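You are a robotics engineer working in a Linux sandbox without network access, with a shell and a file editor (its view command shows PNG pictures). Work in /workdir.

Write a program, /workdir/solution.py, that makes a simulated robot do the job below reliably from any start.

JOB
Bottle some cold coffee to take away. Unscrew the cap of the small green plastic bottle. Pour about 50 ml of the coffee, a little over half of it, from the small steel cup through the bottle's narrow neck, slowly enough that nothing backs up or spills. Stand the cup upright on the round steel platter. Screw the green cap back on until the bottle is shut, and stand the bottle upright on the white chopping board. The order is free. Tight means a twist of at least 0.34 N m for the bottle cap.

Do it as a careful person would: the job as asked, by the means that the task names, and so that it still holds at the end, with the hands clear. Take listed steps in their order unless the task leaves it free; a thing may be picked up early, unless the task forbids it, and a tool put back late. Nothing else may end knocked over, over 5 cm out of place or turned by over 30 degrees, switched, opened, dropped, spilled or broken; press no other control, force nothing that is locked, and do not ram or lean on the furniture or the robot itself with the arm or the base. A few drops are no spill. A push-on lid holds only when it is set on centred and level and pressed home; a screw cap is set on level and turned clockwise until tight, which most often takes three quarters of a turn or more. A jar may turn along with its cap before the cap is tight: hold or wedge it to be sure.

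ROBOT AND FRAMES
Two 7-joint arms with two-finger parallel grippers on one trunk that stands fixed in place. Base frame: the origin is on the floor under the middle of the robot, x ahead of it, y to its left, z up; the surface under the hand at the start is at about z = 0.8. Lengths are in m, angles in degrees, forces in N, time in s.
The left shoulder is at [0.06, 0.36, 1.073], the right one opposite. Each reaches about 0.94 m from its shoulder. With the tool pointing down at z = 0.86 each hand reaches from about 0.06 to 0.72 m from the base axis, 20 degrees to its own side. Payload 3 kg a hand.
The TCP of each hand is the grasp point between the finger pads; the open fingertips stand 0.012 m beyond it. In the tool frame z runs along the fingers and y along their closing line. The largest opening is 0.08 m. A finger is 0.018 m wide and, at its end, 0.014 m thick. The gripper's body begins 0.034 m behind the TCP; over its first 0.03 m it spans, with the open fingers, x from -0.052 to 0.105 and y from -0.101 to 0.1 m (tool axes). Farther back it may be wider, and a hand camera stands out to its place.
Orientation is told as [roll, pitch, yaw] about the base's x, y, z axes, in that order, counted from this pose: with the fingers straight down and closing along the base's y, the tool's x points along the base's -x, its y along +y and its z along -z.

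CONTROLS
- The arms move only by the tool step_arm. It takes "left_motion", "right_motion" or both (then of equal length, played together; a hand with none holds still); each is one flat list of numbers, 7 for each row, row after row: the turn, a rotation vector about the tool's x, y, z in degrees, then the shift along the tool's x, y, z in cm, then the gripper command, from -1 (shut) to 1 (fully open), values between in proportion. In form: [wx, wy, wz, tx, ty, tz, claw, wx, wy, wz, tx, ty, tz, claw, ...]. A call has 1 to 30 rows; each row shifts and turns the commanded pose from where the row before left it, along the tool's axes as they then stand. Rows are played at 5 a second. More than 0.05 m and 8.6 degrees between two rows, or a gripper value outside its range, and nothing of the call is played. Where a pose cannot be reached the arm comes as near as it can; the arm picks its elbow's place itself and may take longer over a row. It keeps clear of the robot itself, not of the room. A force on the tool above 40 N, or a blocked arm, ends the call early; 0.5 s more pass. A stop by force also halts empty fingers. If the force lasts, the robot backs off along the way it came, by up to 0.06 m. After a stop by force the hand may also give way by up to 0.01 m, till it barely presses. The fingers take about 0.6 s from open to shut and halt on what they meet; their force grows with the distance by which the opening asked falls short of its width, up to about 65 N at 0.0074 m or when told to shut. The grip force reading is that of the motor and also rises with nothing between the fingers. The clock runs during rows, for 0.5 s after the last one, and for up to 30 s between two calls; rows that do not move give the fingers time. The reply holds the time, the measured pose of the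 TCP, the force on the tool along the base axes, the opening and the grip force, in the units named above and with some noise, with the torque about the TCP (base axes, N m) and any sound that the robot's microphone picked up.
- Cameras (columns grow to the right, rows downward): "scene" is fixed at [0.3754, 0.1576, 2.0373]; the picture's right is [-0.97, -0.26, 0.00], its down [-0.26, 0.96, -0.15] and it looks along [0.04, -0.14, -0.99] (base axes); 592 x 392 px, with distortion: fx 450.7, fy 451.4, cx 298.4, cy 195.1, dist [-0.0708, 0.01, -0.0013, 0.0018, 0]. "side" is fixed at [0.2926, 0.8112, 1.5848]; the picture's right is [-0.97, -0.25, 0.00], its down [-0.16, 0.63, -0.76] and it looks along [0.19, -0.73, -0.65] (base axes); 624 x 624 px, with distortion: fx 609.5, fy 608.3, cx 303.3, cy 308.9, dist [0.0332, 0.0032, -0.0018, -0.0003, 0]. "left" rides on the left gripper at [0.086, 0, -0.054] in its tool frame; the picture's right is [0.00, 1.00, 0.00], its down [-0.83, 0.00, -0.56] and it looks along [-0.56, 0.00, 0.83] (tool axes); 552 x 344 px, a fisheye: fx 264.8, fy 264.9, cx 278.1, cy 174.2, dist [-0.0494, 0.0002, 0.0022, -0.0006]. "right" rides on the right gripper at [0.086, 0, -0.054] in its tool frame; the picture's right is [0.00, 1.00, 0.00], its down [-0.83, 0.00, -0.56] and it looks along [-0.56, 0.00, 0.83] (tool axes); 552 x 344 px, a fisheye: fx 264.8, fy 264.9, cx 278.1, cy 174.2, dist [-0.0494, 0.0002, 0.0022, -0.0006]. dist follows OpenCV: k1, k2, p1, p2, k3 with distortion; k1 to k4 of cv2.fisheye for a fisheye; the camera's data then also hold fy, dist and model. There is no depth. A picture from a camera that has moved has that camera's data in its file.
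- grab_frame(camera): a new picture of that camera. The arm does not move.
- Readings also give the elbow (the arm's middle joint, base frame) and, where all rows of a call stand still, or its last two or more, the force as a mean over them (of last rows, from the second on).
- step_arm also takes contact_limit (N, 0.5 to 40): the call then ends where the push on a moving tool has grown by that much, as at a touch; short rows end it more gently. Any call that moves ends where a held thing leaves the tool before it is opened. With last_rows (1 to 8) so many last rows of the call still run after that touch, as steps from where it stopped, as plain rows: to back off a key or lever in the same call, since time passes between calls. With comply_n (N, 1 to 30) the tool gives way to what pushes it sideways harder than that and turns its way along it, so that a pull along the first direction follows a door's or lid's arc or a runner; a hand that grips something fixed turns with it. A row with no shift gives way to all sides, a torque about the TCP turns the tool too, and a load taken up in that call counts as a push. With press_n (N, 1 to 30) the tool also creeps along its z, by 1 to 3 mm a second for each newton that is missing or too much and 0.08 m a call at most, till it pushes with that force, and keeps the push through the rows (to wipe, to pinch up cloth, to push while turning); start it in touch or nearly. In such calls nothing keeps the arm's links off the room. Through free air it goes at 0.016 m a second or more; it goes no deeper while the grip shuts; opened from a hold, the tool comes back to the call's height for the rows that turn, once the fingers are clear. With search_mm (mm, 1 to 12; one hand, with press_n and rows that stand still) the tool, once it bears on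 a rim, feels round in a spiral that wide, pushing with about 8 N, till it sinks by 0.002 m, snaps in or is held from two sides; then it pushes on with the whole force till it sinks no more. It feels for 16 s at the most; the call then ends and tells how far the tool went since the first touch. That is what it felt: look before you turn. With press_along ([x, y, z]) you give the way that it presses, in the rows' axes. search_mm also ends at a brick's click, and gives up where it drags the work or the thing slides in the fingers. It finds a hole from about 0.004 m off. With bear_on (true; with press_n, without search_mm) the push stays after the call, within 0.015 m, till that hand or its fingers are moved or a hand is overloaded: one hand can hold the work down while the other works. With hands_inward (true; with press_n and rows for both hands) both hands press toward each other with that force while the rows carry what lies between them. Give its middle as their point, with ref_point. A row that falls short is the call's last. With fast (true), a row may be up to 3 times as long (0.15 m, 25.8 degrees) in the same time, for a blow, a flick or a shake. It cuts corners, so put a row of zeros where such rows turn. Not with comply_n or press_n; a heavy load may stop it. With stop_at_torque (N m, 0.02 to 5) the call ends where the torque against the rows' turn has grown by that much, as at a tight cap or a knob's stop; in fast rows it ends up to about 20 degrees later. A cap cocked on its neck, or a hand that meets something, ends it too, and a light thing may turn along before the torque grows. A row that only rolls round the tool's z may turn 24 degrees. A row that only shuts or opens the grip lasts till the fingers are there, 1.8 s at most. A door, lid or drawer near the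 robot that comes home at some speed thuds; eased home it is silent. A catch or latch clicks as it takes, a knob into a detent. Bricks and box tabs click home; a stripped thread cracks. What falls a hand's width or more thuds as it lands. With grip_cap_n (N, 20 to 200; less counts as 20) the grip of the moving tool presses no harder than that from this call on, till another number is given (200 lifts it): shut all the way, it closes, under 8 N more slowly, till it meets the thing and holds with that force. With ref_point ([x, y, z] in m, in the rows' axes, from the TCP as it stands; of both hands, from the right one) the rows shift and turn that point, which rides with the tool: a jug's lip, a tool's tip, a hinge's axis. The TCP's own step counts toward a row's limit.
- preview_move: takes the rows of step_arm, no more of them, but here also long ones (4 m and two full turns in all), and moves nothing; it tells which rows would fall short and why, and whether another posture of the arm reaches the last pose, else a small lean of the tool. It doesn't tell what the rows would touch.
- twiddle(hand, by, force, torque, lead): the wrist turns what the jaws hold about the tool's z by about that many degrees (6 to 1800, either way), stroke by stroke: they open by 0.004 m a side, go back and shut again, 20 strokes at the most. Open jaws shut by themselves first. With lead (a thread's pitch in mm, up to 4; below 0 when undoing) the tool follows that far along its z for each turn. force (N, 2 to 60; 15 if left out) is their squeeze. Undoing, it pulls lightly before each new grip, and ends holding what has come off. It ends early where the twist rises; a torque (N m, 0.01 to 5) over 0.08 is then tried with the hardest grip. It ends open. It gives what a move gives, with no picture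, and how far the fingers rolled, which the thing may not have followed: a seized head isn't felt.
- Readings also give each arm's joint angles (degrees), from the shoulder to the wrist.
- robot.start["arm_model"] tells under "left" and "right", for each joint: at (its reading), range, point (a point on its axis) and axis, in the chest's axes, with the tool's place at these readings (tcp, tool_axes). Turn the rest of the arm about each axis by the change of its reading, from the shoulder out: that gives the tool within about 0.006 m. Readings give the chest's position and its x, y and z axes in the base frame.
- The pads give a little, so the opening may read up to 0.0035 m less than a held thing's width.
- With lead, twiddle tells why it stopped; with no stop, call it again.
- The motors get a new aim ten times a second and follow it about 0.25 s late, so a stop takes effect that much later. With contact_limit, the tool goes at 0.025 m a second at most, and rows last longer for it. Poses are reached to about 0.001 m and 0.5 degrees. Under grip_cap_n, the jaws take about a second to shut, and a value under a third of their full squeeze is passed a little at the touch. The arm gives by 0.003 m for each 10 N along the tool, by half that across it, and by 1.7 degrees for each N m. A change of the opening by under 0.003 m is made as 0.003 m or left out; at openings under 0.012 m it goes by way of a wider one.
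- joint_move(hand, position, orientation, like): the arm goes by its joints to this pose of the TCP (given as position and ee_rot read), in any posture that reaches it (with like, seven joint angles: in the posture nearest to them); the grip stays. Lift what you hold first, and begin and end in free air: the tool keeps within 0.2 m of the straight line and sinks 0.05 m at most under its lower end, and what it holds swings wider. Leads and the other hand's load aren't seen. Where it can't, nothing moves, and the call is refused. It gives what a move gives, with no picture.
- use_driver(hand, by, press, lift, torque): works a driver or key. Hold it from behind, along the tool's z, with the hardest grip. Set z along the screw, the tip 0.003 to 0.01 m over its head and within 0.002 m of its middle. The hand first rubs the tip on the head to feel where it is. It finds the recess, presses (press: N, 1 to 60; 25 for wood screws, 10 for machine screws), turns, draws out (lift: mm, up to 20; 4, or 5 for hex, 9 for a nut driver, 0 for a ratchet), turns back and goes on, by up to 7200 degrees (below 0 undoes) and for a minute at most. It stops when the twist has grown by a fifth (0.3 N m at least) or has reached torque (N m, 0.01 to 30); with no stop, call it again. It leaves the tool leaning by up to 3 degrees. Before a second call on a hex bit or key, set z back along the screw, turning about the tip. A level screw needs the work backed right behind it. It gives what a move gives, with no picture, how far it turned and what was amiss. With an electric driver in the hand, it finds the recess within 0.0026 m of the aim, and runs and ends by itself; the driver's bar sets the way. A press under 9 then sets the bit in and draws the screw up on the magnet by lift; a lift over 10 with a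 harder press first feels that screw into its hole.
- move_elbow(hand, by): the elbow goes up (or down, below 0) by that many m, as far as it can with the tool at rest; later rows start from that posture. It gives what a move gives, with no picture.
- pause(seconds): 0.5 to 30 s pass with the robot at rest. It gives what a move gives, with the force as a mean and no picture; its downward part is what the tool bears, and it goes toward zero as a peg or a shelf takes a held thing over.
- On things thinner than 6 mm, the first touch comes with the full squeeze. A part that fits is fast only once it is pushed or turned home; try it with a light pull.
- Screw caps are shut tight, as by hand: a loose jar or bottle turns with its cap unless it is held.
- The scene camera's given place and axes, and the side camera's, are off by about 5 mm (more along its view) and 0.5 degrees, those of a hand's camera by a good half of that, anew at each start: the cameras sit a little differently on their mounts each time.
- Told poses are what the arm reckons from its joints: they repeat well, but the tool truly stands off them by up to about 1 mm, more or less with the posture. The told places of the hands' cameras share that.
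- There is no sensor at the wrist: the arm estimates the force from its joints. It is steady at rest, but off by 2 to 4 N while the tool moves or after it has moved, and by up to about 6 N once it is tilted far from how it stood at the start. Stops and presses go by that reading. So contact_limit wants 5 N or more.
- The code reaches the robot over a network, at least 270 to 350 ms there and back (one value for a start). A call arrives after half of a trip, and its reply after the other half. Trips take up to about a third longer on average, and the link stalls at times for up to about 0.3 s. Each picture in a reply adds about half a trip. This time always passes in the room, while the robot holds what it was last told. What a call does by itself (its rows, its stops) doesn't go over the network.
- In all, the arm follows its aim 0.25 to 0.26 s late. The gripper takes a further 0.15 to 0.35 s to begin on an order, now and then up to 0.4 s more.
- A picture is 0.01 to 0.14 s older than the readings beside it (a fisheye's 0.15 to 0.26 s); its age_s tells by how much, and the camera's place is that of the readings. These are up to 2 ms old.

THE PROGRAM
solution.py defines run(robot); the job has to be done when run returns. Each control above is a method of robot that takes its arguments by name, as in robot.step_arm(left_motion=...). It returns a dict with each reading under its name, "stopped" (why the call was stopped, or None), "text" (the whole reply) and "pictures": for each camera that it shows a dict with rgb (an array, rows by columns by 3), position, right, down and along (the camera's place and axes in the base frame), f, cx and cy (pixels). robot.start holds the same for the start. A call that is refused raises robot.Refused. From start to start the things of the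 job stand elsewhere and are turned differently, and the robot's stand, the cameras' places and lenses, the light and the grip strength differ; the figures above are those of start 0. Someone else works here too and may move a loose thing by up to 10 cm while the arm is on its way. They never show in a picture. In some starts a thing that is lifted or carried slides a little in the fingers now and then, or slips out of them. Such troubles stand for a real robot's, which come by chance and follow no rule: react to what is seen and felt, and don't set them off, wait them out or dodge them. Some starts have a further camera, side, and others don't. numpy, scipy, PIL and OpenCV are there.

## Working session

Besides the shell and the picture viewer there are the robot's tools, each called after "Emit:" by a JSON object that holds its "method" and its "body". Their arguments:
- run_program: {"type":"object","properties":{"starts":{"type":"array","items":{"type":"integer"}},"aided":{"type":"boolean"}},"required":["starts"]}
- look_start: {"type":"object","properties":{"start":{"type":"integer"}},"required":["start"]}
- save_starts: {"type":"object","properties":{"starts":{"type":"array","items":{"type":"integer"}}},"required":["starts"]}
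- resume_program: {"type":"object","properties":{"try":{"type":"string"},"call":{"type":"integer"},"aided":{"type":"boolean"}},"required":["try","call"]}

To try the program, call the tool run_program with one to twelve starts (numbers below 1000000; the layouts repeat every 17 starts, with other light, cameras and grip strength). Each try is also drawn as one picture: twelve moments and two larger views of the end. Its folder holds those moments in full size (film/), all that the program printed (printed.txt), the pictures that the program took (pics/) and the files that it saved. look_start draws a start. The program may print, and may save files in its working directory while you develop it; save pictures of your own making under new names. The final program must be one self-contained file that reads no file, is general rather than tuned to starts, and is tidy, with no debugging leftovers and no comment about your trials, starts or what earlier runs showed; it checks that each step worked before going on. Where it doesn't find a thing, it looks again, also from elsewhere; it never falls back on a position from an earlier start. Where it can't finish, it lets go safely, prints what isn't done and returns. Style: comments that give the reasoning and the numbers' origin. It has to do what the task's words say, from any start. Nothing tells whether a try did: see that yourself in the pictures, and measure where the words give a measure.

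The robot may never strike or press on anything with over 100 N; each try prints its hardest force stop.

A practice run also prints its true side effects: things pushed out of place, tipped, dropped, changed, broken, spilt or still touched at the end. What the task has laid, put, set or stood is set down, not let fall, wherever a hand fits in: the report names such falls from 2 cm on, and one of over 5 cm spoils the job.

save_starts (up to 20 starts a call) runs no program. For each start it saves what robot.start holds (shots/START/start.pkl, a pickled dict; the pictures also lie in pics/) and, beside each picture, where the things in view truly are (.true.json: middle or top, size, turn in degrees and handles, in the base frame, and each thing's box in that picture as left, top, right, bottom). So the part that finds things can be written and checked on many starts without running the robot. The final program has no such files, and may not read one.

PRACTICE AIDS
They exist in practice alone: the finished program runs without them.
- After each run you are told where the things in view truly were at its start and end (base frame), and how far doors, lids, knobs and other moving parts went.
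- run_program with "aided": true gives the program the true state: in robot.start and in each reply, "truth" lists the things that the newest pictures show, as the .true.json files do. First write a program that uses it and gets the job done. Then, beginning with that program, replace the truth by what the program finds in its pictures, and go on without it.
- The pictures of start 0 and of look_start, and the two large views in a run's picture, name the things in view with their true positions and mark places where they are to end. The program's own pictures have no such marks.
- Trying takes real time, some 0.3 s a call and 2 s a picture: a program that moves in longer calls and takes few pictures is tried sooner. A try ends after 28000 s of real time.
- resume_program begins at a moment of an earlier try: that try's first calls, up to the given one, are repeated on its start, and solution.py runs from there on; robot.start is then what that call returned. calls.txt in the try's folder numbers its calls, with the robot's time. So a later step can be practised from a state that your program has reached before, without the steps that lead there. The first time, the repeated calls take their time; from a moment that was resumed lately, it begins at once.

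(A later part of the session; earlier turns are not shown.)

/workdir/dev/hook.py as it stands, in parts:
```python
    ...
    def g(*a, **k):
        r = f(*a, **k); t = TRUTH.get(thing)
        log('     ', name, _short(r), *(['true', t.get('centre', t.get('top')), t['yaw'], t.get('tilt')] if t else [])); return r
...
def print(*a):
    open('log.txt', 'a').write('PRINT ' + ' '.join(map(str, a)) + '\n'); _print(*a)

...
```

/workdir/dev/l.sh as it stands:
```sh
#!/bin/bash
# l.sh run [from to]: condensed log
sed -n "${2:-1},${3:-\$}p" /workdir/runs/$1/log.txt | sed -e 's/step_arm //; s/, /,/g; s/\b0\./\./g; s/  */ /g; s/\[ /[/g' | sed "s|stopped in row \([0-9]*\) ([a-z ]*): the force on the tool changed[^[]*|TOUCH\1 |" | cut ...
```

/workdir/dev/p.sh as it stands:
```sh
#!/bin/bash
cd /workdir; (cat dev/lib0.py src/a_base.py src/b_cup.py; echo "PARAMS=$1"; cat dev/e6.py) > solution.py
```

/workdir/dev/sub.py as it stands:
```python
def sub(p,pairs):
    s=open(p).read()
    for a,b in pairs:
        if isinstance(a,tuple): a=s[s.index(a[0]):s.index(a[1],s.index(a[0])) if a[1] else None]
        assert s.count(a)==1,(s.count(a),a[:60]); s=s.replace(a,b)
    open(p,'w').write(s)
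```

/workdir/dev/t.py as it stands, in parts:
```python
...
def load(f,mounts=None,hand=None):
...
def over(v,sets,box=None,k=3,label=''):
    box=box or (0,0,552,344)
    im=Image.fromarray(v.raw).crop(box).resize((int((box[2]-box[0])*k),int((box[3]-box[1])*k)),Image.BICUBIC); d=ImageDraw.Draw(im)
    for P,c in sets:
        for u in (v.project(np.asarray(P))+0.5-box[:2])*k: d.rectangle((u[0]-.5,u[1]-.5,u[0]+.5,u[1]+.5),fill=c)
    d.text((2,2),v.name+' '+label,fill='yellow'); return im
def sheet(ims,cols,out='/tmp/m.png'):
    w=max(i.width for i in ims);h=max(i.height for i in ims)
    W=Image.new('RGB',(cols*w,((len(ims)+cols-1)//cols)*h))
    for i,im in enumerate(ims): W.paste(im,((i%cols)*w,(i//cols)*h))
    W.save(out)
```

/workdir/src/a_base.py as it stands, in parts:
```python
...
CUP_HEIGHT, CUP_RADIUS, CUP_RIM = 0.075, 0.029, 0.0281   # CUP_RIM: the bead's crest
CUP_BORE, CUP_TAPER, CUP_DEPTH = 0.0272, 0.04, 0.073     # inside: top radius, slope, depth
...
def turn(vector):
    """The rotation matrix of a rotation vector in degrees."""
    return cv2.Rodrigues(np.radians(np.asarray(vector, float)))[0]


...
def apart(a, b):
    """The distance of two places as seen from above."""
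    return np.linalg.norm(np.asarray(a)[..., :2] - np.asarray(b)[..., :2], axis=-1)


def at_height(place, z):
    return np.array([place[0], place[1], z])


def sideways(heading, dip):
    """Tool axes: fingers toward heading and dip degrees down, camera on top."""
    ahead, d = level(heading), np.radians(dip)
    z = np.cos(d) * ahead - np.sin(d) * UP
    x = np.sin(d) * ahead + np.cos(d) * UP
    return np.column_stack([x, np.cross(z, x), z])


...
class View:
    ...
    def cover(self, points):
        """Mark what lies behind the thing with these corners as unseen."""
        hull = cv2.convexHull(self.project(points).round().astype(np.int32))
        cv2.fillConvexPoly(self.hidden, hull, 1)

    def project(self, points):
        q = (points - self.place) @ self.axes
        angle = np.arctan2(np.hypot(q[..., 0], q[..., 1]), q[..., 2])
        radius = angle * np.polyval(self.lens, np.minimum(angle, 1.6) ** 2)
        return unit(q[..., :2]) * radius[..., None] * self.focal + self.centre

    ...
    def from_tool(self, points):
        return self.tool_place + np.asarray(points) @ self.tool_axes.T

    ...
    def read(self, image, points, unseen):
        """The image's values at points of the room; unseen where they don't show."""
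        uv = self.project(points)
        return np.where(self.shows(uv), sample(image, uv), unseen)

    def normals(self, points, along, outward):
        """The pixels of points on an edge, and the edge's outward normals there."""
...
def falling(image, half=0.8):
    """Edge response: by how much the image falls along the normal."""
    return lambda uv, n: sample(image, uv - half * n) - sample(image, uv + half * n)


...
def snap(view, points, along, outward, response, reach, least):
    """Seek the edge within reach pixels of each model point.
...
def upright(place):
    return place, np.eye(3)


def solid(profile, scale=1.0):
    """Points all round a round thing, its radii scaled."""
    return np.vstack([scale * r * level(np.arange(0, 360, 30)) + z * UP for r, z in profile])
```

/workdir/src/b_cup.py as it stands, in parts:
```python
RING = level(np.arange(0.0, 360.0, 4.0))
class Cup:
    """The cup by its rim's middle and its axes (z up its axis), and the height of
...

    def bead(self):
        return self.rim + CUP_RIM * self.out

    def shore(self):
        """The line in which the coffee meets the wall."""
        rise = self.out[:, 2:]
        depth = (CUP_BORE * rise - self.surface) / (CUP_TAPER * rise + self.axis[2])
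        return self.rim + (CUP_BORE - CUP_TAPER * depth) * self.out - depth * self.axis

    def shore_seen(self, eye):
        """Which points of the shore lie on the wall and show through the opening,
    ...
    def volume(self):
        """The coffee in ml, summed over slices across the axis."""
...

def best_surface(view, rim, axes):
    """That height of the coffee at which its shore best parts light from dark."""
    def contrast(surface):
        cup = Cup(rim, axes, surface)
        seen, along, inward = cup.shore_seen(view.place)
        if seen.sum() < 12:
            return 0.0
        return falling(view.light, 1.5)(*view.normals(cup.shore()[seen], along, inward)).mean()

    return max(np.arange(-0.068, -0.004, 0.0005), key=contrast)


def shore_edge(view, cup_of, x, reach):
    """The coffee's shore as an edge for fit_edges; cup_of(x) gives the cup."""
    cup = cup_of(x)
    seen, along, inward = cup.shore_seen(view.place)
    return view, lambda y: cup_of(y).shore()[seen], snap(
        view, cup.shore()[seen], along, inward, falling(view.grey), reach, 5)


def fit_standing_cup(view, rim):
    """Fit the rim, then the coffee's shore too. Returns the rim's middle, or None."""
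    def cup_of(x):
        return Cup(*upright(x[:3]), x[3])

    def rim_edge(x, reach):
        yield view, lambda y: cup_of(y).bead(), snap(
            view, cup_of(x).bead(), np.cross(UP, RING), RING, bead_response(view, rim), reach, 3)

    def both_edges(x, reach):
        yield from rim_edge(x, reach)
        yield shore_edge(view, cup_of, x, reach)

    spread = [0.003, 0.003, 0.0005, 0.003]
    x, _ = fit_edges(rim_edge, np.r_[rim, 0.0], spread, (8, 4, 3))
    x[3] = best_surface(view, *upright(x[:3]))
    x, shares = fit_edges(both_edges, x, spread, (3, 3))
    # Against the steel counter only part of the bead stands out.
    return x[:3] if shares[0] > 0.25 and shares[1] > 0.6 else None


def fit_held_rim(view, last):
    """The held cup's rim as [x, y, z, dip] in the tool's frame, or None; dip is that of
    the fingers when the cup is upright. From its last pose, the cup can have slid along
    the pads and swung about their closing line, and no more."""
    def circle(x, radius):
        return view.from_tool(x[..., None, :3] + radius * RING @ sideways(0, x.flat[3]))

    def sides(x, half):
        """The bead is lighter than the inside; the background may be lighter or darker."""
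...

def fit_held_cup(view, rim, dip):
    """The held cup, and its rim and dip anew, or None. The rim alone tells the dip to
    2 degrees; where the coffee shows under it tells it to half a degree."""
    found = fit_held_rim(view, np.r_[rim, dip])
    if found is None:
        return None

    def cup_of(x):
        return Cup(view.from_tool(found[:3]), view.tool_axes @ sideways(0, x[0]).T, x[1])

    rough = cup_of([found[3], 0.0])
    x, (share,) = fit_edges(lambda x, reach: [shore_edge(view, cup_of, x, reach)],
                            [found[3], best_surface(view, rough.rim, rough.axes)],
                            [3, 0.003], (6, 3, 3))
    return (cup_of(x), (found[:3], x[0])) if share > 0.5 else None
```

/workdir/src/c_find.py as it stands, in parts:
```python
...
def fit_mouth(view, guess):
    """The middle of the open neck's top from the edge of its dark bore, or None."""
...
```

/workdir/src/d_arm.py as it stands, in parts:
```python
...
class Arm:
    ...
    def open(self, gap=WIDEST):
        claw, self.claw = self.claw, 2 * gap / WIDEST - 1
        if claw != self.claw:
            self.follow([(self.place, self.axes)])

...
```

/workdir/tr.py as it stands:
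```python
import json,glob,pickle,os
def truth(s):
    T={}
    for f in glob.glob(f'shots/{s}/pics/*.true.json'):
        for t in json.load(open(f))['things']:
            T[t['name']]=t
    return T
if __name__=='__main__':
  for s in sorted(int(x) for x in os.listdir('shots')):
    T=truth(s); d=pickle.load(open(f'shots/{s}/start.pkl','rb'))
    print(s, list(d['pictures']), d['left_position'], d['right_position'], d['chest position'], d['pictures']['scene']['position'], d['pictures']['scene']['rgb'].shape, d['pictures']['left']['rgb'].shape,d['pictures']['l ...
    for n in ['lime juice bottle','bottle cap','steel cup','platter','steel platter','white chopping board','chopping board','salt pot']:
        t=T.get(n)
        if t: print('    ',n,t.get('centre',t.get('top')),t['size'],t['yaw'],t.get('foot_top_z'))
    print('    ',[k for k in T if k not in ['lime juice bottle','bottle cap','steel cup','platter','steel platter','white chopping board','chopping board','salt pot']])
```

Emit:
{"method": "save_starts", "body": {"starts": [120,121,122,123,124,125,126,127,128,129,130,131,132,133,134,135,136,137,138,139]}}

```text
shots/120: start.pkl, pics/000_scene.true.json, pics/000_right.true.json, pics/000_left.true.json, pics/000_side.true.json
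shots/121: start.pkl, pics/000_scene.true.json, pics/000_right.true.json, pics/000_left.true.json, pics/000_side.true.json
shots/122: start.pkl, pics/000_scene.true.json, pics/000_right.true.json, pics/000_left.true.json, pics/000_side.true.json
shots/123: start.pkl, pics/000_scene.true.json, pics/000_right.true.json, pics/000_left.true.json, pics/000_side.true.json
shots/124: start.pkl, pics/000_scene.true.json, pics/000_right.true.json, pics/000_left.true.json, pics/000_side.true.json
shots/125: start.pkl, pics/000_scene.true.json, pics/000_right.true.json, pics/000_left.true.json, pics/000_side.true.json
shots/126: start.pkl, pics/000_scene.true.json, pics/000_right.true.json, pics/000_left.true.json, pics/000_side.true.json
shots/127: start.pkl, pics/000_scene.true.json, pics/000_right.true.json, pics/000_left.true.json, pics/000_side.true.json
shots/128: start.pkl, pics/000_scene.true.json, pics/000_right.true.json, pics/000_left.true.json, pics/000_side.true.json
shots/129: start.pkl, pics/000_scene.true.json, pics/000_right.true.json, pics/000_left.true.json, pics/000_side.true.json
shots/130: start.pkl, pics/000_scene.true.json, pics/000_right.true.json, pics/000_left.true.json, pics/000_side.true.json
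shots/131: start.pkl, pics/000_scene.true.json, pics/000_right.true.json, pics/000_left.true.json, pics/000_side.true.json
shots/132: start.pkl, pics/000_scene.true.json, pics/000_right.true.json, pics/000_left.true.json, pics/000_side.true.json
shots/133: start.pkl, pics/000_scene.true.json, pics/000_right.true.json, pics/000_left.true.json, pics/000_side.true.json
shots/134: start.pkl, pics/000_scene.true.json, pics/000_right.true.json, pics/000_left.true.json, pics/000_side.true.json
shots/135: start.pkl, pics/000_scene.true.json, pics/000_right.true.json, pics/000_left.true.json, pics/000_side.true.json
shots/136: start.pkl, pics/000_scene.true.json, pics/000_right.true.json, pics/000_left.true.json, pics/000_side.true.json
shots/137: start.pkl, pics/000_scene.true.json, pics/000_right.true.json, pics/000_left.true.json, pics/000_side.true.json
shots/138: start.pkl, pics/000_scene.true.json, pics/000_right.true.json, pics/000_left.true.json, pics/000_side.true.json
shots/139: start.pkl, pics/000_scene.true.json, pics/000_right.true.json, pics/000_left.true.json, pics/000_side.true.json
```

Emit:
{"method": "save_starts", "body": {"starts": [140,141,142,143,144,145,146,147,148,149,150,151,152,153,154,155,156,157,158,159]}}

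```text
shots/140: start.pkl, pics/000_scene.true.json, pics/000_right.true.json, pics/000_left.true.json, pics/000_side.true.json
shots/141: start.pkl, pics/000_scene.true.json, pics/000_right.true.json, pics/000_left.true.json, pics/000_side.true.json
shots/142: start.pkl, pics/000_scene.true.json, pics/000_right.true.json, pics/000_left.true.json, pics/000_side.true.json
shots/143: start.pkl, pics/000_scene.true.json, pics/000_right.true.json, pics/000_left.true.json, pics/000_side.true.json
shots/144: start.pkl, pics/000_scene.true.json, pics/000_right.true.json, pics/000_left.true.json, pics/000_side.true.json
shots/145: start.pkl, pics/000_scene.true.json, pics/000_right.true.json, pics/000_left.true.json, pics/000_side.true.json
shots/146: start.pkl, pics/000_scene.true.json, pics/000_right.true.json, pics/000_left.true.json, pics/000_side.true.json
shots/147: start.pkl, pics/000_scene.true.json, pics/000_right.true.json, pics/000_left.true.json, pics/000_side.true.json
shots/148: start.pkl, pics/000_scene.true.json, pics/000_right.true.json, pics/000_left.true.json, pics/000_side.true.json
shots/149: start.pkl, pics/000_scene.true.json, pics/000_right.true.json, pics/000_left.true.json, pics/000_side.true.json
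shots/150: start.pkl, pics/000_scene.true.json, pics/000_right.true.json, pics/000_left.true.json, pics/000_side.true.json
shots/151: start.pkl, pics/000_scene.true.json, pics/000_right.true.json, pics/000_left.true.json, pics/000_side.true.json
shots/152: start.pkl, pics/000_scene.true.json, pics/000_right.true.json, pics/000_left.true.json, pics/000_side.true.json
shots/153: start.pkl, pics/000_scene.true.json, pics/000_right.true.json, pics/000_left.true.json, pics/000_side.true.json
shots/154: start.pkl, pics/000_scene.true.json, pics/000_right.true.json, pics/000_left.true.json, pics/000_side.true.json
shots/155: start.pkl, pics/000_scene.true.json, pics/000_right.true.json, pics/000_left.true.json, pics/000_side.true.json
shots/156: start.pkl, pics/000_scene.true.json, pics/000_right.true.json, pics/000_left.true.json, pics/000_side.true.json
shots/157: start.pkl, pics/000_scene.true.json, pics/000_right.true.json, pics/000_left.true.json, pics/000_side.true.json
shots/158: start.pkl, pics/000_scene.true.json, pics/000_right.true.json, pics/000_left.true.json, pics/000_side.true.json
shots/159: start.pkl, pics/000_scene.true.json, pics/000_right.true.json, pics/000_left.true.json, pics/000_side.true.json
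```

```bash
cd /workdir; cat > dev/e1.py <<'E'
exec(open('/workdir/dev/t.py').read())
R=[]
for s in sorted(map(int,os.listdir('shots'))):
    d=pickle.load(open(f'shots/{s}/start.pkl','rb'))
    for h in ('left','right'):
        r=np.float32(d['pictures'][h]['rgb'])[20:300,80:470].reshape(-1,3); g=r.mean(1)
        R.append((s,h,np.median(g),np.percentile(g,90),*np.median(r[g>25]/g[g>25,None],0),*d[h+'_position']))
for h in ('left','right'):
    A=np.array([(r[0],*r[2:]) for r in R if r[1]==h]); print(h,len(A))
    o=np.argsort(A[:,2]); print(A[np.r_[o[:3],o[len(o)//2],o[-6:]]].round(2)); o=np.argsort(A[:,3]); print(A[np.r_[o[:4],o[-2:]]].round(2))
E
python dev/e1.py
```

```text
left 80
[[111.    74.67 139.33   1.07   0.99   0.94   0.56   0.27   1.19]
 [135.    78.   145.33   1.03   1.     0.97   0.52   0.27   1.19]
 [152.    84.67 149.33   1.01   1.     0.98   0.54   0.3    1.2 ]
 [125.   112.   192.     1.03   1.01   0.96   0.39   0.37   1.18]
 [106.   133.33 223.     0.99   0.99   1.01   0.43   0.38   1.25]
 [105.   139.   223.67   1.09   0.99   0.92   0.59   0.2    1.17]
 [115.   138.   229.33   1.03   0.99   0.98   0.41   0.53   1.26]
 [124.   130.67 231.33   1.01   1.     0.99   0.42   0.36   1.24]
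 [118.   133.   233.     1.02   1.     0.98   0.52   0.23   1.26]
 [103.   148.67 237.67   1.08   0.99   0.93   0.58   0.34   1.28]]
[[146.   128.33 217.     0.93   1.     1.07   0.57   0.13   1.26]
 [123.   120.   207.33   0.95   0.99   1.05   0.42   0.36   1.19]
 [  4.    84.67 149.67   0.97   1.01   1.02   0.42   0.37   1.19]
 [ 16.   124.   216.33   0.98   0.98   1.04   0.56   0.22   1.27]
 [104.    92.67 175.33   1.1    0.99   0.91   0.51   0.29   1.18]
 [101.   120.67 203.     1.11   0.99   0.9    0.54   0.3    1.22]]
right 80
[[117.    83.67 129.33   0.99   1.     1.01   0.63  -0.21   1.27]
 [152.    69.33 129.67   1.07   0.99   0.94   0.46  -0.15   1.28]
 [128.    79.67 134.67   1.     1.     1.     0.59  -0.17   1.28]
 [158.    98.   177.     1.06   0.99   0.95   0.48  -0.02   1.19]
 [120.   122.33 218.     1.07   0.99   0.94   0.5   -0.15   1.28]
 [  8.   124.67 219.33   1.05   1.02   0.93   0.57  -0.13   1.23]
 [140.   141.67 221.33   1.02   0.99   0.98   0.6   -0.06   1.22]
 [ 10.   129.33 222.     1.02   0.99   0.98   0.5   -0.24   1.28]
 [132.   124.33 223.33   0.97   1.     1.03   0.48   0.05   1.28]
 [146.   143.   236.67   0.96   0.99   1.04   0.48  -0.29   1.19]]
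[[118.    91.33 181.     0.9    1.02   1.08   0.51  -0.16   1.19]
 [106.   157.   209.33   0.95   0.99   1.06   0.65  -0.11   1.19]
 [159.   117.67 204.     0.96   1.     1.04   0.56  -0.05   1.26]
 [146.   143.   236.67   0.96   0.99   1.04   0.48  -0.29   1.19]
 [105.   115.67 202.67   1.15   0.98   0.87   0.5   -0.26   1.27]
 [154.    93.   167.67   1.16   0.98   0.86   0.53  -0.23   1.19]]
```

```bash
cd /workdir; python - <<'E'
exec(open('dev/sub.py').read())
sub('src/b_cup.py',[(("def best_surface(","def shore_edge("),'''def shore_contrast(view, cup):
    """How well this cup's shore parts light steel from dark coffee in the view."""
    seen, along, inward = cup.shore_seen(view.place)
    if seen.sum() < 12:
        return 0.0
    half = max(1.5, 0.001 * view.focal[0] / np.linalg.norm(view.place - cup.rim))
    return falling(view.light, half)(*view.normals(cup.shore()[seen], along, inward)).mean()


'''),
("    x[3] = best_surface(view, *upright(x[:3]))\n",'''    x = max((np.r_[x[:3], surface] for surface in np.arange(-0.068, -0.004, 0.0005)),
            key=lambda y: shore_contrast(view, cup_of(y)))
'''),
(("def fit_held_rim(",None),'''def fit_held_cup(view, rim, dip):
    """The held cup, and its rim and dip anew, or None. rim is in the tool's frame; dip is
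    that of the fingers when the cup is upright. The cup can have slid along the pads and
    swung about their closing line, and no more."""
    def cup_of(x):
        return Cup(view.from_tool(x[:3]), view.tool_axes @ sideways(0, x[3]).T, x[4])

    def bead_sides(cup, half):
        """The bead is lighter than the inside; the background may be lighter or darker."""
        along, darker = np.cross(cup.axis, cup.out), falling(view.light, half)
        return [(CUP_BORE, along, -cup.out, darker),
                (CUP_RADIUS, along, cup.out, lambda uv, n: abs(darker(uv, n)))]

    def rim_edges(x, reach):
        for radius, along, out, response in bead_sides(cup_of(x), 0.8):
            yield view, lambda y, radius=radius: cup_of(y).bead(radius), snap(
                view, cup_of(x).bead(radius), along, out, response, reach, 0.03)

    def all_edges(x, reach):
        yield from rim_edges(x, min(reach, 3))
        yield shore_edge(view, cup_of, x, reach)

    def best_slide(step):
        cup, contrast = cup_of(np.r_[rim, dip, 0.0]), 0
        slides = step * np.mgrid[-10:11, 0:1, -10:11].reshape(3, -1).T
        for radius, along, out, response in bead_sides(cup, 2.0):
            uv = view.project(cup.bead(radius) + (slides @ view.tool_axes.T)[:, None])
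            n = view.normals(cup.bead(radius), along, out)[1]
            contrast += np.minimum(response(uv, n), 0.2).mean(1)
        return slides[contrast.argmax()]

    # The wider searches run only if the cup isn't plainly where it was.
    fits = []
    for step, swing in ((0, 0), (0.001, 6), (0.002, 18)):
        # The rim alone tells the dip badly; where the coffee shows under it tells it well.
        x, _ = fit_edges(rim_edges, np.r_[rim + best_slide(step), dip, 0.0],
                         [0.003, 0.001, 0.003, 0.1, 0.003], (3, 2.5))
        x = max((np.r_[x[:3], dip + by, surface] for by in range(-swing, swing + 1, 2)
                 for surface in np.arange(-0.068, -0.004, 0.0015)),
                key=lambda y: shore_contrast(view, cup_of(y)))
        fits.append(fit_edges(all_edges, x, [0.003, 0.001, 0.003, 3, 0.003], (6, 3, 2, 2)))
        x, (inner, outer, shore) = max(fits, key=lambda fit: sum(fit[1]))
        if inner + outer > 1.4 and shore > 0.75:
            break
    return (cup_of(x), (x[:3], x[3])) if inner + outer > 0.8 and shore > 0.55 else None
'''),
('''    def bead(self):
        return self.rim + CUP_RIM * self.out''','''    def bead(self, radius=CUP_RIM):
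        return self.rim + radius * self.out''')])
E
cat > dev/c3.py <<'E'
exec(open('/workdir/dev/t.py').read())
from multiprocessing import Pool
_fe=fit_edges; SH=[]
def fit_edges(*a):
    r=_fe(*a)
    if len(r[1])==3: SH.append(r)
    return r
def run(r):
    out=[]; last=(np.array([.021,0,-.001]),20.); rng=np.random.default_rng(1)
    for f in sorted(glob.glob(f'{r}/v*l.pkl')):
        v=load(f); T=v.truth.get('steel cup')
        if T is None or np.linalg.norm(T['centre']-v.tool_place)>.03: continue
        SH.clear(); t=time.process_time(); R=fit_held_cup(v,*last); t=time.process_time()-t
        x,sh=max(SH,key=lambda f:sum(f[1])); n=len(SH)
        if R: last=R[1]
        c=Cup(v.from_tool(x[:3]), v.tool_axes @ sideways(0, x[3]).T, x[4])
        err=(c.rim-.0375*c.axis-T['centre'])@v.tool_axes*1e3
        P=np.full(3,0.)
        if os.environ.get('P'):
            d=rng.uniform(-1,1,3)*[.008,.008,6]; R2=fit_held_cup(v,x[:3]+[d[0],0,d[1]],x[3]+d[2])
            P=np.full(3,99.) if R2 is None else (np.r_[R2[1]]-x[:4])[[0,2,3]]*[1e3,1e3,1]
        out.append((r[5:]+v.name,R is not None,n,t,*x[[0,2]]*1e3,x[3],c.volume(),*sh,c.tilt-T['tilt'],*err[[0,2]],*P))
    return out
A=sum(Pool(2).map(run,sys.argv[1:]),[]); M=np.array([a[1:] for a in A],float)
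np.set_printoptions(precision=2)
print('ok n t x z dip vol in out shore dtilt ex ez P..',len(M))
for q in (0,5,50,95,100): print(q,np.percentile(M,q,axis=0))
for a,m in zip(A,M):
    if os.environ.get('ALL') or not m[0] or m[7]+m[8]<1.1 or m[9]<.7 or abs(m[10])>1.3 or abs(m[13:]).max()>1.2: print(a[0],' '.join(f'{z:.2f}' for z in m))
E
export OMP_NUM_THREADS=1; time P=1 python dev/c3.py runs/031_start42 runs/030_start3[579] runs/030_start41 runs/029_start21 runs/032_start{43,44,45,46,47,48,50,51,53}
```

```text
ok n t x z dip vol in out shore dtilt ex ez P.. 181
0 [ 0.    1.    0.12 18.03 -4.59 15.26 33.12  0.24  0.52  0.5  -1.11 -1.79 -1.78 -0.07 -0.12 -1.19]
5 [ 1.    1.    0.12 18.8  -3.27 16.42 35.14  0.52  0.64  0.68 -0.83 -0.63 -1.22 -0.01 -0.01 -0.06]
50 [ 1.    1.    0.14 19.45 -0.44 19.98 41.65  0.8   0.78  0.97  0.12  0.04 -0.49 -0.    0.    0.  ]
95 [ 1.    3.    0.76 24.78  1.91 21.31 87.34  0.96  0.92  1.    0.7   0.66  0.3   0.01  0.03  0.05]
100 [ 1.    3.    0.88 30.91  3.14 24.47 88.07  0.99  0.99  1.    1.54  0.9   0.69 99.   99.   99.  ]
030_start35v094l 1.00 3.00 0.73 19.10 0.50 18.73 37.17 0.49 0.52 0.93 -0.77 -0.46 -0.50 -0.03 0.08 -0.07
032_start43v078l 1.00 3.00 0.72 22.42 -3.43 22.03 33.12 0.83 0.77 0.62 -0.56 0.70 -0.42 0.04 -0.00 -0.18
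032_start43v081l 1.00 3.00 0.86 24.75 -2.84 16.42 38.35 0.88 0.93 0.62 0.48 0.26 -1.22 0.01 -0.01 -0.01
032_start43v084l 1.00 3.00 0.79 24.78 -2.86 16.40 38.38 0.88 0.94 0.64 0.50 0.30 -1.22 -0.02 0.00 0.05
032_start43v088l 1.00 3.00 0.74 24.80 -2.86 16.32 38.75 0.90 0.94 0.64 0.58 0.63 -0.97 -0.00 -0.00 0.00
032_start43v091l 1.00 3.00 0.72 24.80 -2.87 16.34 38.64 0.87 0.93 0.64 0.56 0.66 -1.19 -0.02 0.01 0.05
032_start43v095l 1.00 3.00 0.76 24.81 -2.87 16.28 38.76 0.88 0.93 0.64 0.62 0.90 -1.43 -0.02 0.01 0.06
032_start43v098l 1.00 3.00 0.76 24.80 -2.86 16.32 38.55 0.88 0.94 0.62 0.59 0.29 -1.57 -0.01 0.00 0.03
032_start43v115l 1.00 3.00 0.72 24.65 -2.81 16.52 37.93 0.91 0.90 0.68 0.48 0.89 -1.20 -0.06 0.01 0.25
032_start43v118l 1.00 3.00 0.72 24.73 -2.78 16.40 38.37 0.96 0.88 0.68 -0.00 0.68 -0.63 -0.00 0.00 0.02
032_start47v071l 1.00 1.00 0.13 19.24 0.71 18.96 88.07 0.69 0.84 0.99 1.54 0.20 -0.57 -0.00 0.17 -0.34
032_start47v087l 1.00 3.00 0.67 28.83 -3.60 17.22 42.15 0.24 0.64 1.00 0.28 -1.79 0.57 0.42 0.13 -0.06
032_start47v090l 0.00 3.00 0.70 30.84 -4.56 16.80 38.49 0.81 0.83 0.50 -0.85 0.31 -0.83 99.00 99.00 99.00
032_start47v093l 0.00 3.00 0.72 30.91 -4.59 16.78 39.06 0.88 0.78 0.54 -0.47 0.32 -0.54 0.01 -0.00 -0.04
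real	1m15.668s
user	2m26.110s
sys	0m0.718s
```

```bash
cd /workdir; cat > /tmp/a.py <<'E'
exec(open('/workdir/dev/t.py').read())
_fe=fit_edges; SH=[]
def fit_edges(*a):
    r=_fe(*a)
    if len(r[1])==3: SH.append(r)
    return r
ims=[]
for f,x in [('43/v081l',[.0226,.0002,-.0034,21.9]),('47/v090l',[.0309,0,-.0044,16]),('47/v087l',[.0309,0,-.0044,16])]:
    v=load(f'runs/032_start{f}.pkl'); SH.clear()
    fit_held_cup(v,np.array(x[:3]),x[3]); x,sh=max(SH,key=lambda f:sum(f[1])); print(x,sh)
    c=Cup(v.from_tool(x[:3]), v.tool_axes @ sideways(0, x[3]).T, x[4])
    ims.append(over(v,[(c.bead(CUP_BORE),'red'),(c.bead(CUP_RADIUS),'cyan'),(c.shore()[c.shore_seen(v.place)[0]],'lime')],(165,144,395,344),k=2.6))
sheet(ims,3)
E
python /tmp/a.py
```

```text
[ 0.0247  0.0001 -0.0028 16.4247 -0.0527] [0.8777777777777778, 0.9333333333333333, 0.6212121212121212]
[ 0.0309 -0.0003 -0.0046 16.7522 -0.0527] [0.8222222222222222, 0.8333333333333334, 0.5507246376811594]
[ 0.0309 -0.0003 -0.0046 16.6933 -0.0508] [0.9, 0.9, 0.6231884057971014]
```

View /tmp/m.png

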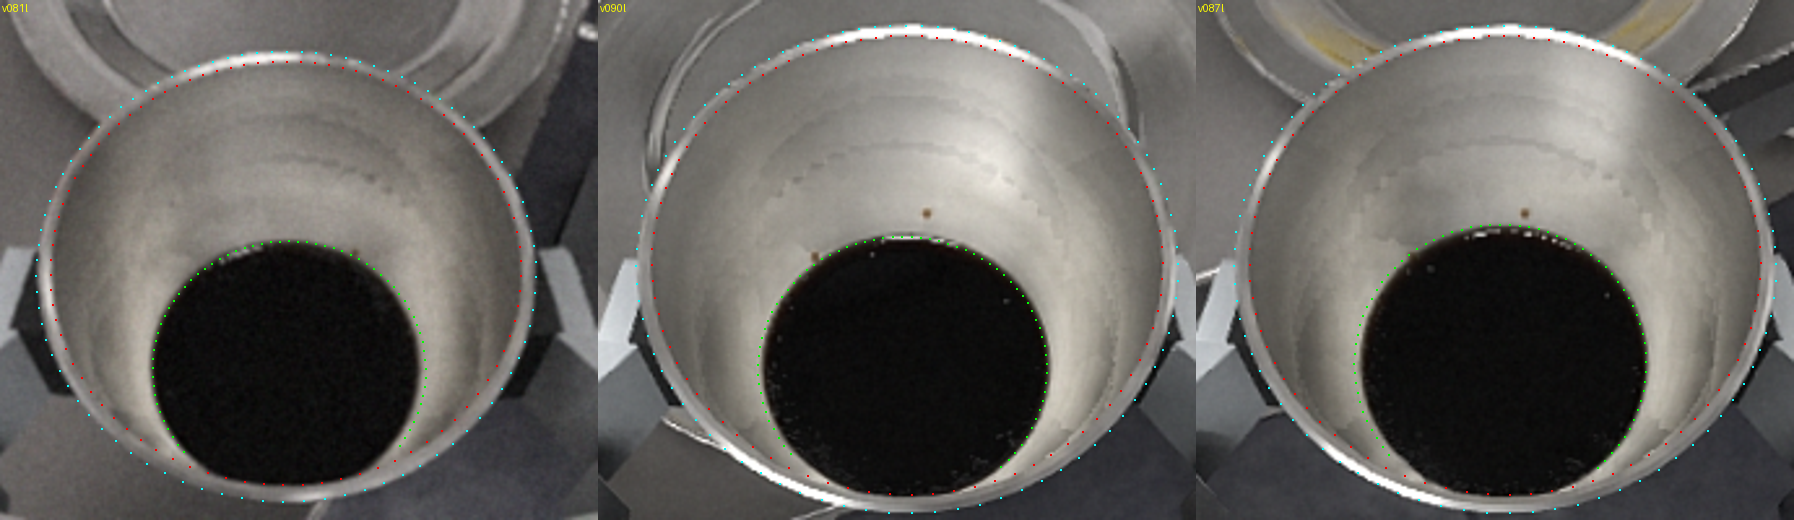

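```bash
cd /workdir; python - <<'E'
exec(open('dev/sub.py').read())
sub('src/b_cup.py',[('''swung about their closing line, and no more."""
    def cup_of(x):
        return Cup(view.from_tool(x[:3]), view.tool_axes @ sideways(0, x[3]).T, x[4])
''','''swung about their closing line; sideways it leans by a degree at most."""
    def cup_of(x):
        *place, dip, surface, lean = x
        axes = view.tool_axes @ sideways(0, dip).T @ turn([lean, 0, 0])
        return Cup(view.from_tool(place), axes, surface)
'''),
("cup_of(np.r_[rim, dip, 0.0]), 0","cup_of(np.r_[rim, dip, 0, 0]), 0"),
(("    fits = []\n",None),'''    fits, spread = [], [0.003, 0.001, 0.003]
    for step, swing in ((0, 0), (0.001, 6), (0.0005, 2), (0.002, 18)):
        # The rim alone tells the dip badly; where the coffee shows under it tells it well.
        x, _ = fit_edges(rim_edges, np.r_[rim + best_slide(step), dip, 0, 0],
                         spread + [0.1, 0.003, 0.1], (3, 2.5))
        x = max((np.r_[x[:3], dip + by, surface, 0] for by in range(-swing, swing + 1, 2)
                 for surface in np.arange(-0.068, -0.004, 0.0015)),
                key=lambda y: shore_contrast(view, cup_of(y)))
        fits.append(fit_edges(all_edges, x, spread + [3, 0.003, 1], (6, 3, 2, 2)))
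        x, (inner, outer, shore) = max(fits, key=lambda fit: sum(fit[1]))
        rim, dip = x[:3], x[3]
        if inner + outer > 1.3 and shore > 0.7:
            break
    return (cup_of(x), (rim, dip)) if inner + outer > 0.8 and shore > 0.5 else None
''')])
E
export OMP_NUM_THREADS=1; time P=1 python dev/c3.py runs/031_start42 runs/030_start3[579] runs/030_start41 runs/029_start21 runs/032_start{43,44,45,46,47,48,50,51,53}; ALL=1 python dev/c3.py runs/032_start{46,47,53} | cut -d' ' -f1,5-8,12 | tail -n +7 | sed 's/032_start//' | paste - - -
```

```text
ok n t x z dip vol in out shore dtilt ex ez P.. 181
0 [ 1.    1.    0.15 18.02 -4.55 15.52 34.17  0.48  0.53  0.85 -1.07 -1.   -1.58 -2.36 -0.58 -5.9 ]
5 [ 1.    1.    0.16 18.79 -3.34 17.16 35.16  0.56  0.64  0.9  -0.82 -0.61 -1.18 -0.01 -0.01 -0.23]
50 [ 1.    1.    0.18 19.45 -0.44 20.01 41.48  0.8   0.79  0.97  0.09  0.06 -0.47 -0.    0.   -0.  ]
95 [ 1.    4.    1.04 24.55  1.89 21.32 87.4   0.96  0.93  1.    0.68  0.66  0.3   0.02  0.16  0.02]
100 [ 1.    4.    1.14 30.77  3.11 24.41 88.14  0.99  0.99  1.    1.68  0.87  0.71  0.18  2.6   0.97]
030_start39v077l 1.00 1.00 0.17 19.95 1.94 18.66 84.26 0.93 0.82 0.99 -0.46 0.20 -0.53 -2.36 1.52 -1.31
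032_start45v067l 1.00 1.00 0.19 19.45 -0.22 20.06 86.23 0.78 0.88 1.00 0.40 0.18 0.26 0.18 2.45 -5.71
032_start46v067l 1.00 1.00 0.17 19.49 -0.44 20.01 87.28 0.84 0.91 1.00 0.46 -0.42 -0.20 0.01 2.41 -5.32
032_start47v067l 1.00 1.00 0.18 19.17 0.02 20.56 87.40 0.81 0.84 0.99 0.45 -0.40 0.12 0.17 2.60 -5.90
032_start47v071l 1.00 1.00 0.18 19.26 0.77 18.82 88.14 0.74 0.84 0.99 1.68 0.19 -0.60 0.01 0.04 -0.11
032_start48v081l 1.00 1.00 0.16 19.40 1.12 21.15 37.39 0.73 0.86 0.90 0.28 0.20 -0.19 -1.96 1.41 -0.41
032_start50v061l 1.00 1.00 0.19 19.69 -0.44 19.32 87.26 0.90 0.80 0.97 0.68 -0.53 -0.45 0.08 1.90 -4.17
46v067l 19.49 -0.44 20.01 87.28 0.46	46v071l 19.63 0.20 18.29 88.06 0.61	46v074l 19.49 -0.45 19.76 85.51 0.14
46v077l 19.49 -0.57 20.28 84.67 -0.48	46v080l 19.50 -0.58 20.23 83.98 -0.13	46v084l 19.51 -0.50 20.00 40.90 0.00
46v087l 19.53 -0.47 19.90 41.34 -0.76	46v090l 19.51 -0.42 19.83 41.59 -0.82	46v093l 19.47 -0.30 19.69 41.78 -0.63
46v096l 19.72 -0.21 18.87 41.72 0.48	46v099l 19.61 -0.16 18.83 41.81 0.26	47v067l 19.17 0.02 20.56 87.40 0.45
47v071l 19.26 0.77 18.82 88.14 1.68	47v074l 21.39 -2.10 20.65 85.55 0.35	47v077l 21.28 -2.68 21.94 85.18 -0.74
47v080l 21.33 -2.71 21.80 83.96 -0.60	47v084l 23.21 -4.30 24.41 36.73 0.62	47v087l 30.67 -4.54 17.44 38.89 0.06
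47v090l 30.73 -4.55 17.25 38.68 -0.63	47v093l 30.77 -4.54 17.27 38.51 0.00	47v096l 30.71 -4.33 16.72 38.91 -0.86
47v099l 30.30 -4.48 16.94 38.96 0.18	53v061l 19.84 -0.41 19.85 87.12 0.06	53v065l 20.79 0.19 18.70 87.45 0.40
53v068l 20.82 0.16 18.66 85.60 0.04	53v071l 20.68 0.19 19.02 84.87 -0.22	53v074l 20.70 0.13 19.04 83.16 0.16
53v078l 20.66 0.16 19.24 36.21 -0.96	53v081l 23.20 -0.08 17.53 36.95 -0.42	53v084l 23.21 -0.10 17.42 37.24 -0.70
53v087l 23.19 -0.09 17.42 37.50 0.28	53v090l 23.09 -0.06 17.37 37.92 0.27	53v093l 22.82 -0.57 17.92 37.99 0.14
real	1m22.299s
user	2m35.982s
sys	0m0.523s
```

```bash
cd /workdir; python - <<'E'
exec(open('dev/sub.py').read())
sub('src/b_cup.py',[('''        rim, dip = x[:3], x[3]
        if inner + outer > 1.3 and shore > 0.7:
''','''        in_place = not step and np.linalg.norm(x[:3] - rim) < 0.0005
        rim, dip = x[:3], x[3]
        if inner + outer > (1.1 if in_place else 1.6) and shore > 0.8:
''')])
E
export OMP_NUM_THREADS=1; P=1 python dev/c3.py runs/030_start39 runs/032_start{45,46,47,48,50}; for s in 46 44; do W=250 dev/l.sh 032_start$s | grep -B6 "PRINT Poured"; done; W=150 dev/l.sh 032_start47 | sed -n '/isn.t seen standing/,$p' | grep -v find_green | head -24
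```

```text
ok n t x z dip vol in out shore dtilt ex ez P.. 77
0 [ 1.    1.    0.16 18.68 -4.55 16.72 35.75  0.48  0.59  0.85 -0.86 -0.84 -1.38 -2.36 -0.09 -1.31]
5 [ 1.    1.    0.16 18.99 -4.36 17.41 36.66  0.51  0.65  0.89 -0.76 -0.62 -0.98 -0.01 -0.01 -0.12]
50 [ 1.    1.    0.19 19.48 -0.18 19.84 41.72  0.8   0.78  0.97  0.13  0.02 -0.34 -0.   -0.   -0.  ]
95 [ 1.    4.    1.1  30.38  1.96 21.43 87.58  0.93  0.88  1.    0.63  0.63  0.54  0.01  0.08  0.02]
100 [ 1.    4.    1.46 30.77  2.32 24.41 88.14  0.99  0.94  1.    1.68  0.81  0.71  0.08  1.52  0.09]
030_start39v077l 1.00 1.00 0.17 19.95 1.94 18.66 84.26 0.93 0.82 0.99 -0.46 0.20 -0.53 -2.36 1.52 -1.31
032_start47v071l 1.00 4.00 1.31 19.26 0.77 18.82 88.14 0.74 0.84 0.99 1.68 0.19 -0.60 0.01 0.04 -0.11
032_start48v081l 1.00 1.00 0.19 19.40 1.12 21.15 37.39 0.73 0.86 0.90 0.28 0.20 -0.19 -1.96 1.41 -0.41
78 left t 133.8 [.365,.0198,.9744] [.8,-.2,-3.0] [-.04,.28,.16] .0563 37.9 [24 -9 18 145 42 45 73]
 [.0198 -.0001 .0001 19.1394] Cup([.3568 .0041 .9831] tilt 45.0 81.5ml) true tilt 44
 fit_mouth [.3472 -.0148 .943 ] true [.348,-.015,.871] 16.0 0
81 left t 142.7 [.3651,.0181,.9724] [.3,-.2,-.9] [-.08,-.02,.15] .0562 37.4 [24 -8 18 146 44 44 70]
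82 left t 145.9 [.3916,.07,.9742] [.0,-1.1,-2.3] [-.2,.14,.1] .0562 37.3 [15 4 3 142 71 80 34]
 [.0196 . -.0005 19.8778] Cup([.3889 .0645 .993 ] tilt .9 41.0ml) true tilt 1
PRINT Poured about 46 ml.
72 left t 125.1 [.559,-.0485,.9746] [1.1,-.3,-.6] [.4,.13,-.22] .0559 36.5 [35 20 0 109 30 48 88]
 [.0196 . -.0008 20.9174] Cup([.5537 -.0652 .983 ] tilt 46.0 83.4ml) true tilt 47
 fit_mouth [.5479 -.0851 .943 ] true [.548,-.086,.871] -175.0 0
75 left t 133.7 [.5598,-.0506,.9735] [-1.0,-.5,-2.0] [.14,-.03,.07] .0559 35.5 [33 20 1 109 34 48 85]
76 left t 136.9 [.5761,.005,.9739] [-1.0,-2.0,-3.3] [-.01,-.1,.04] .0559 35.9 [14 25 6 111 74 72 47]
 [.0198 .0001 -.0008 20.7239] Cup([.5741 -.0011 .9928] tilt .4 33.4ml) true tilt 1
PRINT Poured about 53 ml.
PRINT Trying to stand the cup on the platter: the cup isn't seen standing
101 left t 178.9 [.3778,.7278,1.0494] [-2.3,-.1,-.6] [-.08,-.23,-.12] .0799 .1 [-34 -1 -37 138 75 80 44]
102 left t 180.6 [.3088,.7584,1.05] [-.3,.9,.8] [.09,-.13,-.21] .0799 .0 [-39 0 -42 134 66 86 44]
 find_cup None true [.444,.698,.842] 140.0 0
105 joint_move left t 185.5 [.4199,.7497,1.2199] [-.2,.8,1.3] [-.09,-.01,.08] .0799 .1 [-21 1 -23 94 -9 95 -44]
 find_cup [.4414 .6979 .7999] true [.444,.698,.842] 140.0 0
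108 joint_move left t 190.7 [.3068,.7566,1.0499] [-.2,-.1,.5] [.0,.19,-.04] .0799 .0 [-40 0 -42 135 66 86 44]
 find_cup None true [.444,.698,.842] 140.0 0
111 joint_move left t 195.6 [.4209,.7476,1.2197] [-.1,.7,1.7] [-.22,.0,.1] .0799 .1 [-21 1 -23 94 -9 95 -44]
 find_cup [.442 .6985 .8001] true [.444,.698,.842] 140.0 0
114 joint_move left t 200.7 [.3072,.7568,1.0498] [-2.0,-.9,1.9] [.25,.08,-.09] .0799 .0 [-40 0 -41 134 66 86 44]
 find_cup None true [.444,.698,.842] 140.0 0
117 joint_move left t 205.7 [.4201,.7483,1.2202] [.6,.9,1.5] [-.09,.2,.07] .0799 .1 [-21 1 -22 94 -9 95 -44]
 find_cup [.441 .699 .8 ] true [.444,.698,.842] 140.0 0
120 joint_move left t 210.8 [.3061,.7575,1.0497] [-.3,1.6,.2] [-.11,-.17,-.16] .0799 .1 [-40 0 -41 134 66 86 44]
 find_cup None true [.444,.698,.842] 140.0 0
123 joint_move left t 215.9 [.4204,.7491,1.2203] [-.8,-2.1,.4] [.21,-.06,-.12] .0799 .0 [-21 1 -22 94 -9 95 -44]
 find_cup [.4419 .6985 .8001] true [.444,.698,.842] 140.0 0
126 joint_move left t 221.0 [.3069,.7567,1.0502] [-.5,.6,-1.0] [-.01,-.34,-.23] .0799 .1 [-40 0 -41 134 66 86 44]
 find_cup None true [.444,.698,.842] 140.0 0
129 joint_move left t 225.9 [.4206,.7483,1.2204] [.4,1.1,-.3] [-.18,.19,.05] .0799 .1 [-21 1 -22 94 -9 95 -44]
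 find_cup [.4423 .6986 .8 ] true [.444,.698,.842] 140.0 0
132 joint_move left t 231.0 [.3073,.757,1.0505] [-.1,.8,.5] [.02,-.08,-.11] .0799 .0 [-40 0 -41 134 66 86 44]
 find_cup None true [.444,.698,.842] 140.0 0
```

```bash
cd /workdir; cat > dev/m1.py <<'E'
import sys,glob,pickle,numpy as np
sys.path.insert(0,'/workdir')
from tr import truth
for r in sys.argv[1:]:
    s=int(r.split('start')[1]); T0=truth(s%17); last={k:np.array(v.get('centre',v.get('top'))) for k,v in T0.items()}; out=[]
    for f in sorted(glob.glob(r+'/v*.pkl')):
        d=pickle.load(open(f,'rb'))
        for k in ('lime juice bottle','steel cup','platter','chopping board','salt pot'):
            t=d['truth'].get(k)
            if not t: continue
            p=np.array(t.get('centre',t.get('top')))
            if k in last and np.linalg.norm((p-last[k])[:2])>.008 and abs(p[2]-last[k][2])<.003: out.append(f"{f[-9:-4]} {k[-6:]} {((p-last[k])[:2]*1e3).round()}")
            last[k]=p
    print(r[5:],out)
E
python dev/m1.py runs/03[012]*
```

```text
030_start35 ['v074l el cup [-10. -15.]', 'v078l el cup [21. 36.]']
030_start36 []
030_start37 ['v074l el cup [ -9. -14.]', 'v078l el cup [22. 34.]']
030_start39 ['v034r bottle [ 70. -74.]', 'v080l el cup [ -6. -15.]', 'v084l el cup [12. 38.]']
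030_start41 ['v034r bottle [-19.  -9.]', 'v080l el cup [ -7. -14.]', 'v084l el cup [16. 35.]']
030_start42 []
031_start36 []
031_start42 ['v074l el cup [ -6. -15.]', 'v078l el cup [14. 36.]']
032_start43 ['v074l el cup [ -8. -16.]', 'v078l el cup [15. 37.]']
032_start44 ['v074l el cup [ -5. -17.]', 'v078l el cup [12. 39.]']
032_start45 ['v034r bottle [ 53. -30.]', 'v098l el cup [ -4. -14.]', 'v102l el cup [ 9. 37.]']
032_start46 ['v034r bottle [ 36. -65.]', 'v080l el cup [ -9. -15.]', 'v084l el cup [18. 37.]']
032_start47 ['v034r bottle [  48. -157.]', 'v080l el cup [ -5. -16.]', 'v084l el cup [11. 37.]']
032_start48 ['v074l el cup [ -7. -14.]', 'v078l el cup [19. 34.]']
032_start49 []
032_start50 ['v074l el cup [ -5. -16.]', 'v078l el cup [10. 38.]']
032_start51 ['v074l el cup [ -6. -15.]', 'v078l el cup [15. 37.]']
032_start53 ['v074l el cup [ -6. -14.]', 'v078l el cup [16. 36.]']
```

```bash
cd /workdir; W=130 dev/l.sh 032_start45 | sed -n '/^68 /,/PRINT Poured/p' | cut -c1-110 | grep -v "^[0-9]"; for s in 44 45 46 48 50 51 53; do grep -E "stop_at_torque': 0.48" runs/032_start$s/log.txt | tail -1 | cut -c1-330 | sed 's/step_arm right {.stop_at_torque.: 0.48}//; s/(right hand): //; s/; the commanded pose is now the measured one//'; done | head -3
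```

```text
 [.0197 -.0001 .0002 19.0681] Cup([.5194 .3166 1.0425] tilt .8 86.4ml) true tilt 0
 find_green [.4605 .1112 .7997] true [.462,.112,.871] 84.0 0
 [.0195 -.0001 -. 19.1578] Cup([.4791 .1792 .995 ] tilt 23.7 84.2ml) true tilt 23
 fit_mouth [.4607 .1107 .943 ] true [.462,.112,.871] 84.0 0
 [.0193 -.0001 -.0002 20.1185] Cup([.4714 .1516 .9862] tilt 38.1 84.0ml) true tilt 38
 fit_mouth None true [.462,.112,.871] 84.0 0
 [.0195 -.0001 .0001 19.5465] Cup([.5168 .3218 1.0429] tilt .8 85.8ml) true tilt 1
 find_green [.4604 .1114 .7998] true [.462,.112,.871] 84.0 0
 [.0194 -.0001 .0001 19.3317] Cup([.4786 .1795 .9945] tilt 24.4 84.3ml) true tilt 24
 fit_mouth [.4609 .1108 .943 ] true [.462,.112,.871] 84.0 0
 [.0193 -.0001 -.0001 19.9303] Cup([.4715 .1511 .9862] tilt 38.6 83.4ml) true tilt 39
 fit_mouth None true [.462,.112,.871] 84.0 0
 [.0195 -.0001 .0001 19.6101] Cup([.5165 .3223 1.0426] tilt .6 85.8ml) true tilt 1
 find_green [.4608 .1118 .7997] true [.462,.112,.871] 84.0 0
 [.0194 -.0001 .0001 19.4898] Cup([.4788 .1806 .995 ] tilt 24.1 84.8ml) true tilt 24
 fit_mouth [.4605 .1111 .943 ] true [.462,.112,.871] 84.0 0
 [.0193 -.0001 -. 19.8872] Cup([.4718 .1513 .9856] tilt 38.8 83.7ml) true tilt 39
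 fit_mouth [.4612 .1135 .943 ] true [.462,.112,.871] 84.0 0
 [.0195 -.0001 .0004 19.1967] Cup([.4667 .1338 .9833] tilt 46.6 80.6ml) true tilt 46
 fit_mouth [.4603 .112 .943 ] true [.462,.112,.871] 84.0 0
 [.0195 -.0001 .0001 19.8452] Cup([.4826 .1977 .9928] tilt .7 37.4ml) true tilt 1
PRINT Poured about 48 ml.
134  t 243.6 stopped in row 20 the torque grew by the amount asked  [0.5472, -0.0852, 0.9437] [-0.2, -1.4, 0.1] [0.11, 0.01, -0.1] 0.0276 61.9 [ 11  12  19 124  -6  45 -69]
174  t 300.5 stopped in row 21 the torque grew by the amount asked  [0.4616, 0.1116, 0.9431] [0.3, 1.5, 0.6] [-0.03, -0.05, 0.02] 0.0279 65.0 [ -9  45  69 108 -48  63 -43]
142  t 257.7 stopped in row 23 the torque grew by the amount asked  [0.3485, -0.0158, 0.9425] [-2.0, -0.5, -1.6] [0.1, -0.18, -0.1] 0.028 59.6 [ 45  -5   5 146   1  40 -67]
```

```bash
cd /workdir; cat > dev/k1.py <<'E'
exec(open('/workdir/dev/t.py').read())
from multiprocessing import Pool
def prep(r):
    out=[]; last=(np.array([.021,0,-.001]),20.)
    for f in sorted(glob.glob(f'{r}/v*l.pkl')):
        v=load(f); T=v.truth.get('steel cup')
        if T is None or np.linalg.norm(T['centre']-v.tool_place)>.03 or T['tilt']<15: continue
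        cup,last=fit_held_cup(v,*last); out.append((f,cup.rim,cup.axes))
    return out
if not os.path.exists('/tmp/k1.pkl') or len(sys.argv)>1: pickle.dump(sum(Pool(2).map(prep,sys.argv[1:]),[]),open('/tmp/k1.pkl','wb'))
_fe=fit_edges; SH=[]
def fit_edges(*a):
    r=_fe(*a); SH.append(r); return r
R=[]
for f,rim,axes in pickle.load(open('/tmp/k1.pkl','rb')):
    v=load(f); v.cover(rim + solid([(CUP_RADIUS, 0), (CUP_RADIUS, -CUP_HEIGHT)], 1.05) @ axes.T)
    g=at_height(v.truth['lime juice bottle']['centre'],.943); SH.clear(); m=fit_mouth(v,g+[.001,-.001,0]); x,(s,)=SH[-1]
    u=v.project(g).round().astype(int); R.append((s,f[14:-5],v.truth['steel cup']['tilt'],apart(x,g)*1e3,x[3]*1e3,over(v,[(x[:3]+x[3]*RING[::3],'red')],(u[0]-40,u[1]-40,u[0]+40,u[1]+40),k=3.5,label=f'{f[14:16]} {s:.2f}')))
R.sort(key=lambda r:r[0]); print(len(R),[(round(r[0],2),r[1],r[2],round(r[3],1)) for r in R[:12]]); print('err',np.percentile([r[3] for r in R],[50,90,100]),'rad',np.percentile([r[4] for r in R],[0,50,100]))
sheet([r[-1] for r in R[:10]+R[-2:]],6)
E
python dev/k1.py runs/031_start42 runs/030_start3[579] runs/030_start41 runs/029_start21 runs/032_start{43,44,45,46,47,48,50,51,53} | sed 's/np.float64//g'
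```

```text
49 [(0.4, '45/v086', 39, (2.1)), (0.44, '45/v077', 38, (2.1)), (0.54, '39/v077', 38, (0.6)), (0.55, '45/v098', 46, (1.7)), (0.56, '46/v077', 38, (1.4)), (0.56, '47/v077', 39, (0.5)), (0.61, '45/v095', 39, (1.7)), (0.61, '39/v080', 45, (1.1)), (0.62, '21/v080', 45, (1.2)), (0.62, '44/v074', 47, (1.0)), (0.62, '47/v080', 46, (1.9)), (0.68, '43/v074', 46, (0.3))]
err [0.6169 1.6907 2.1004] rad [8.2277 9.2038 9.8065]
```

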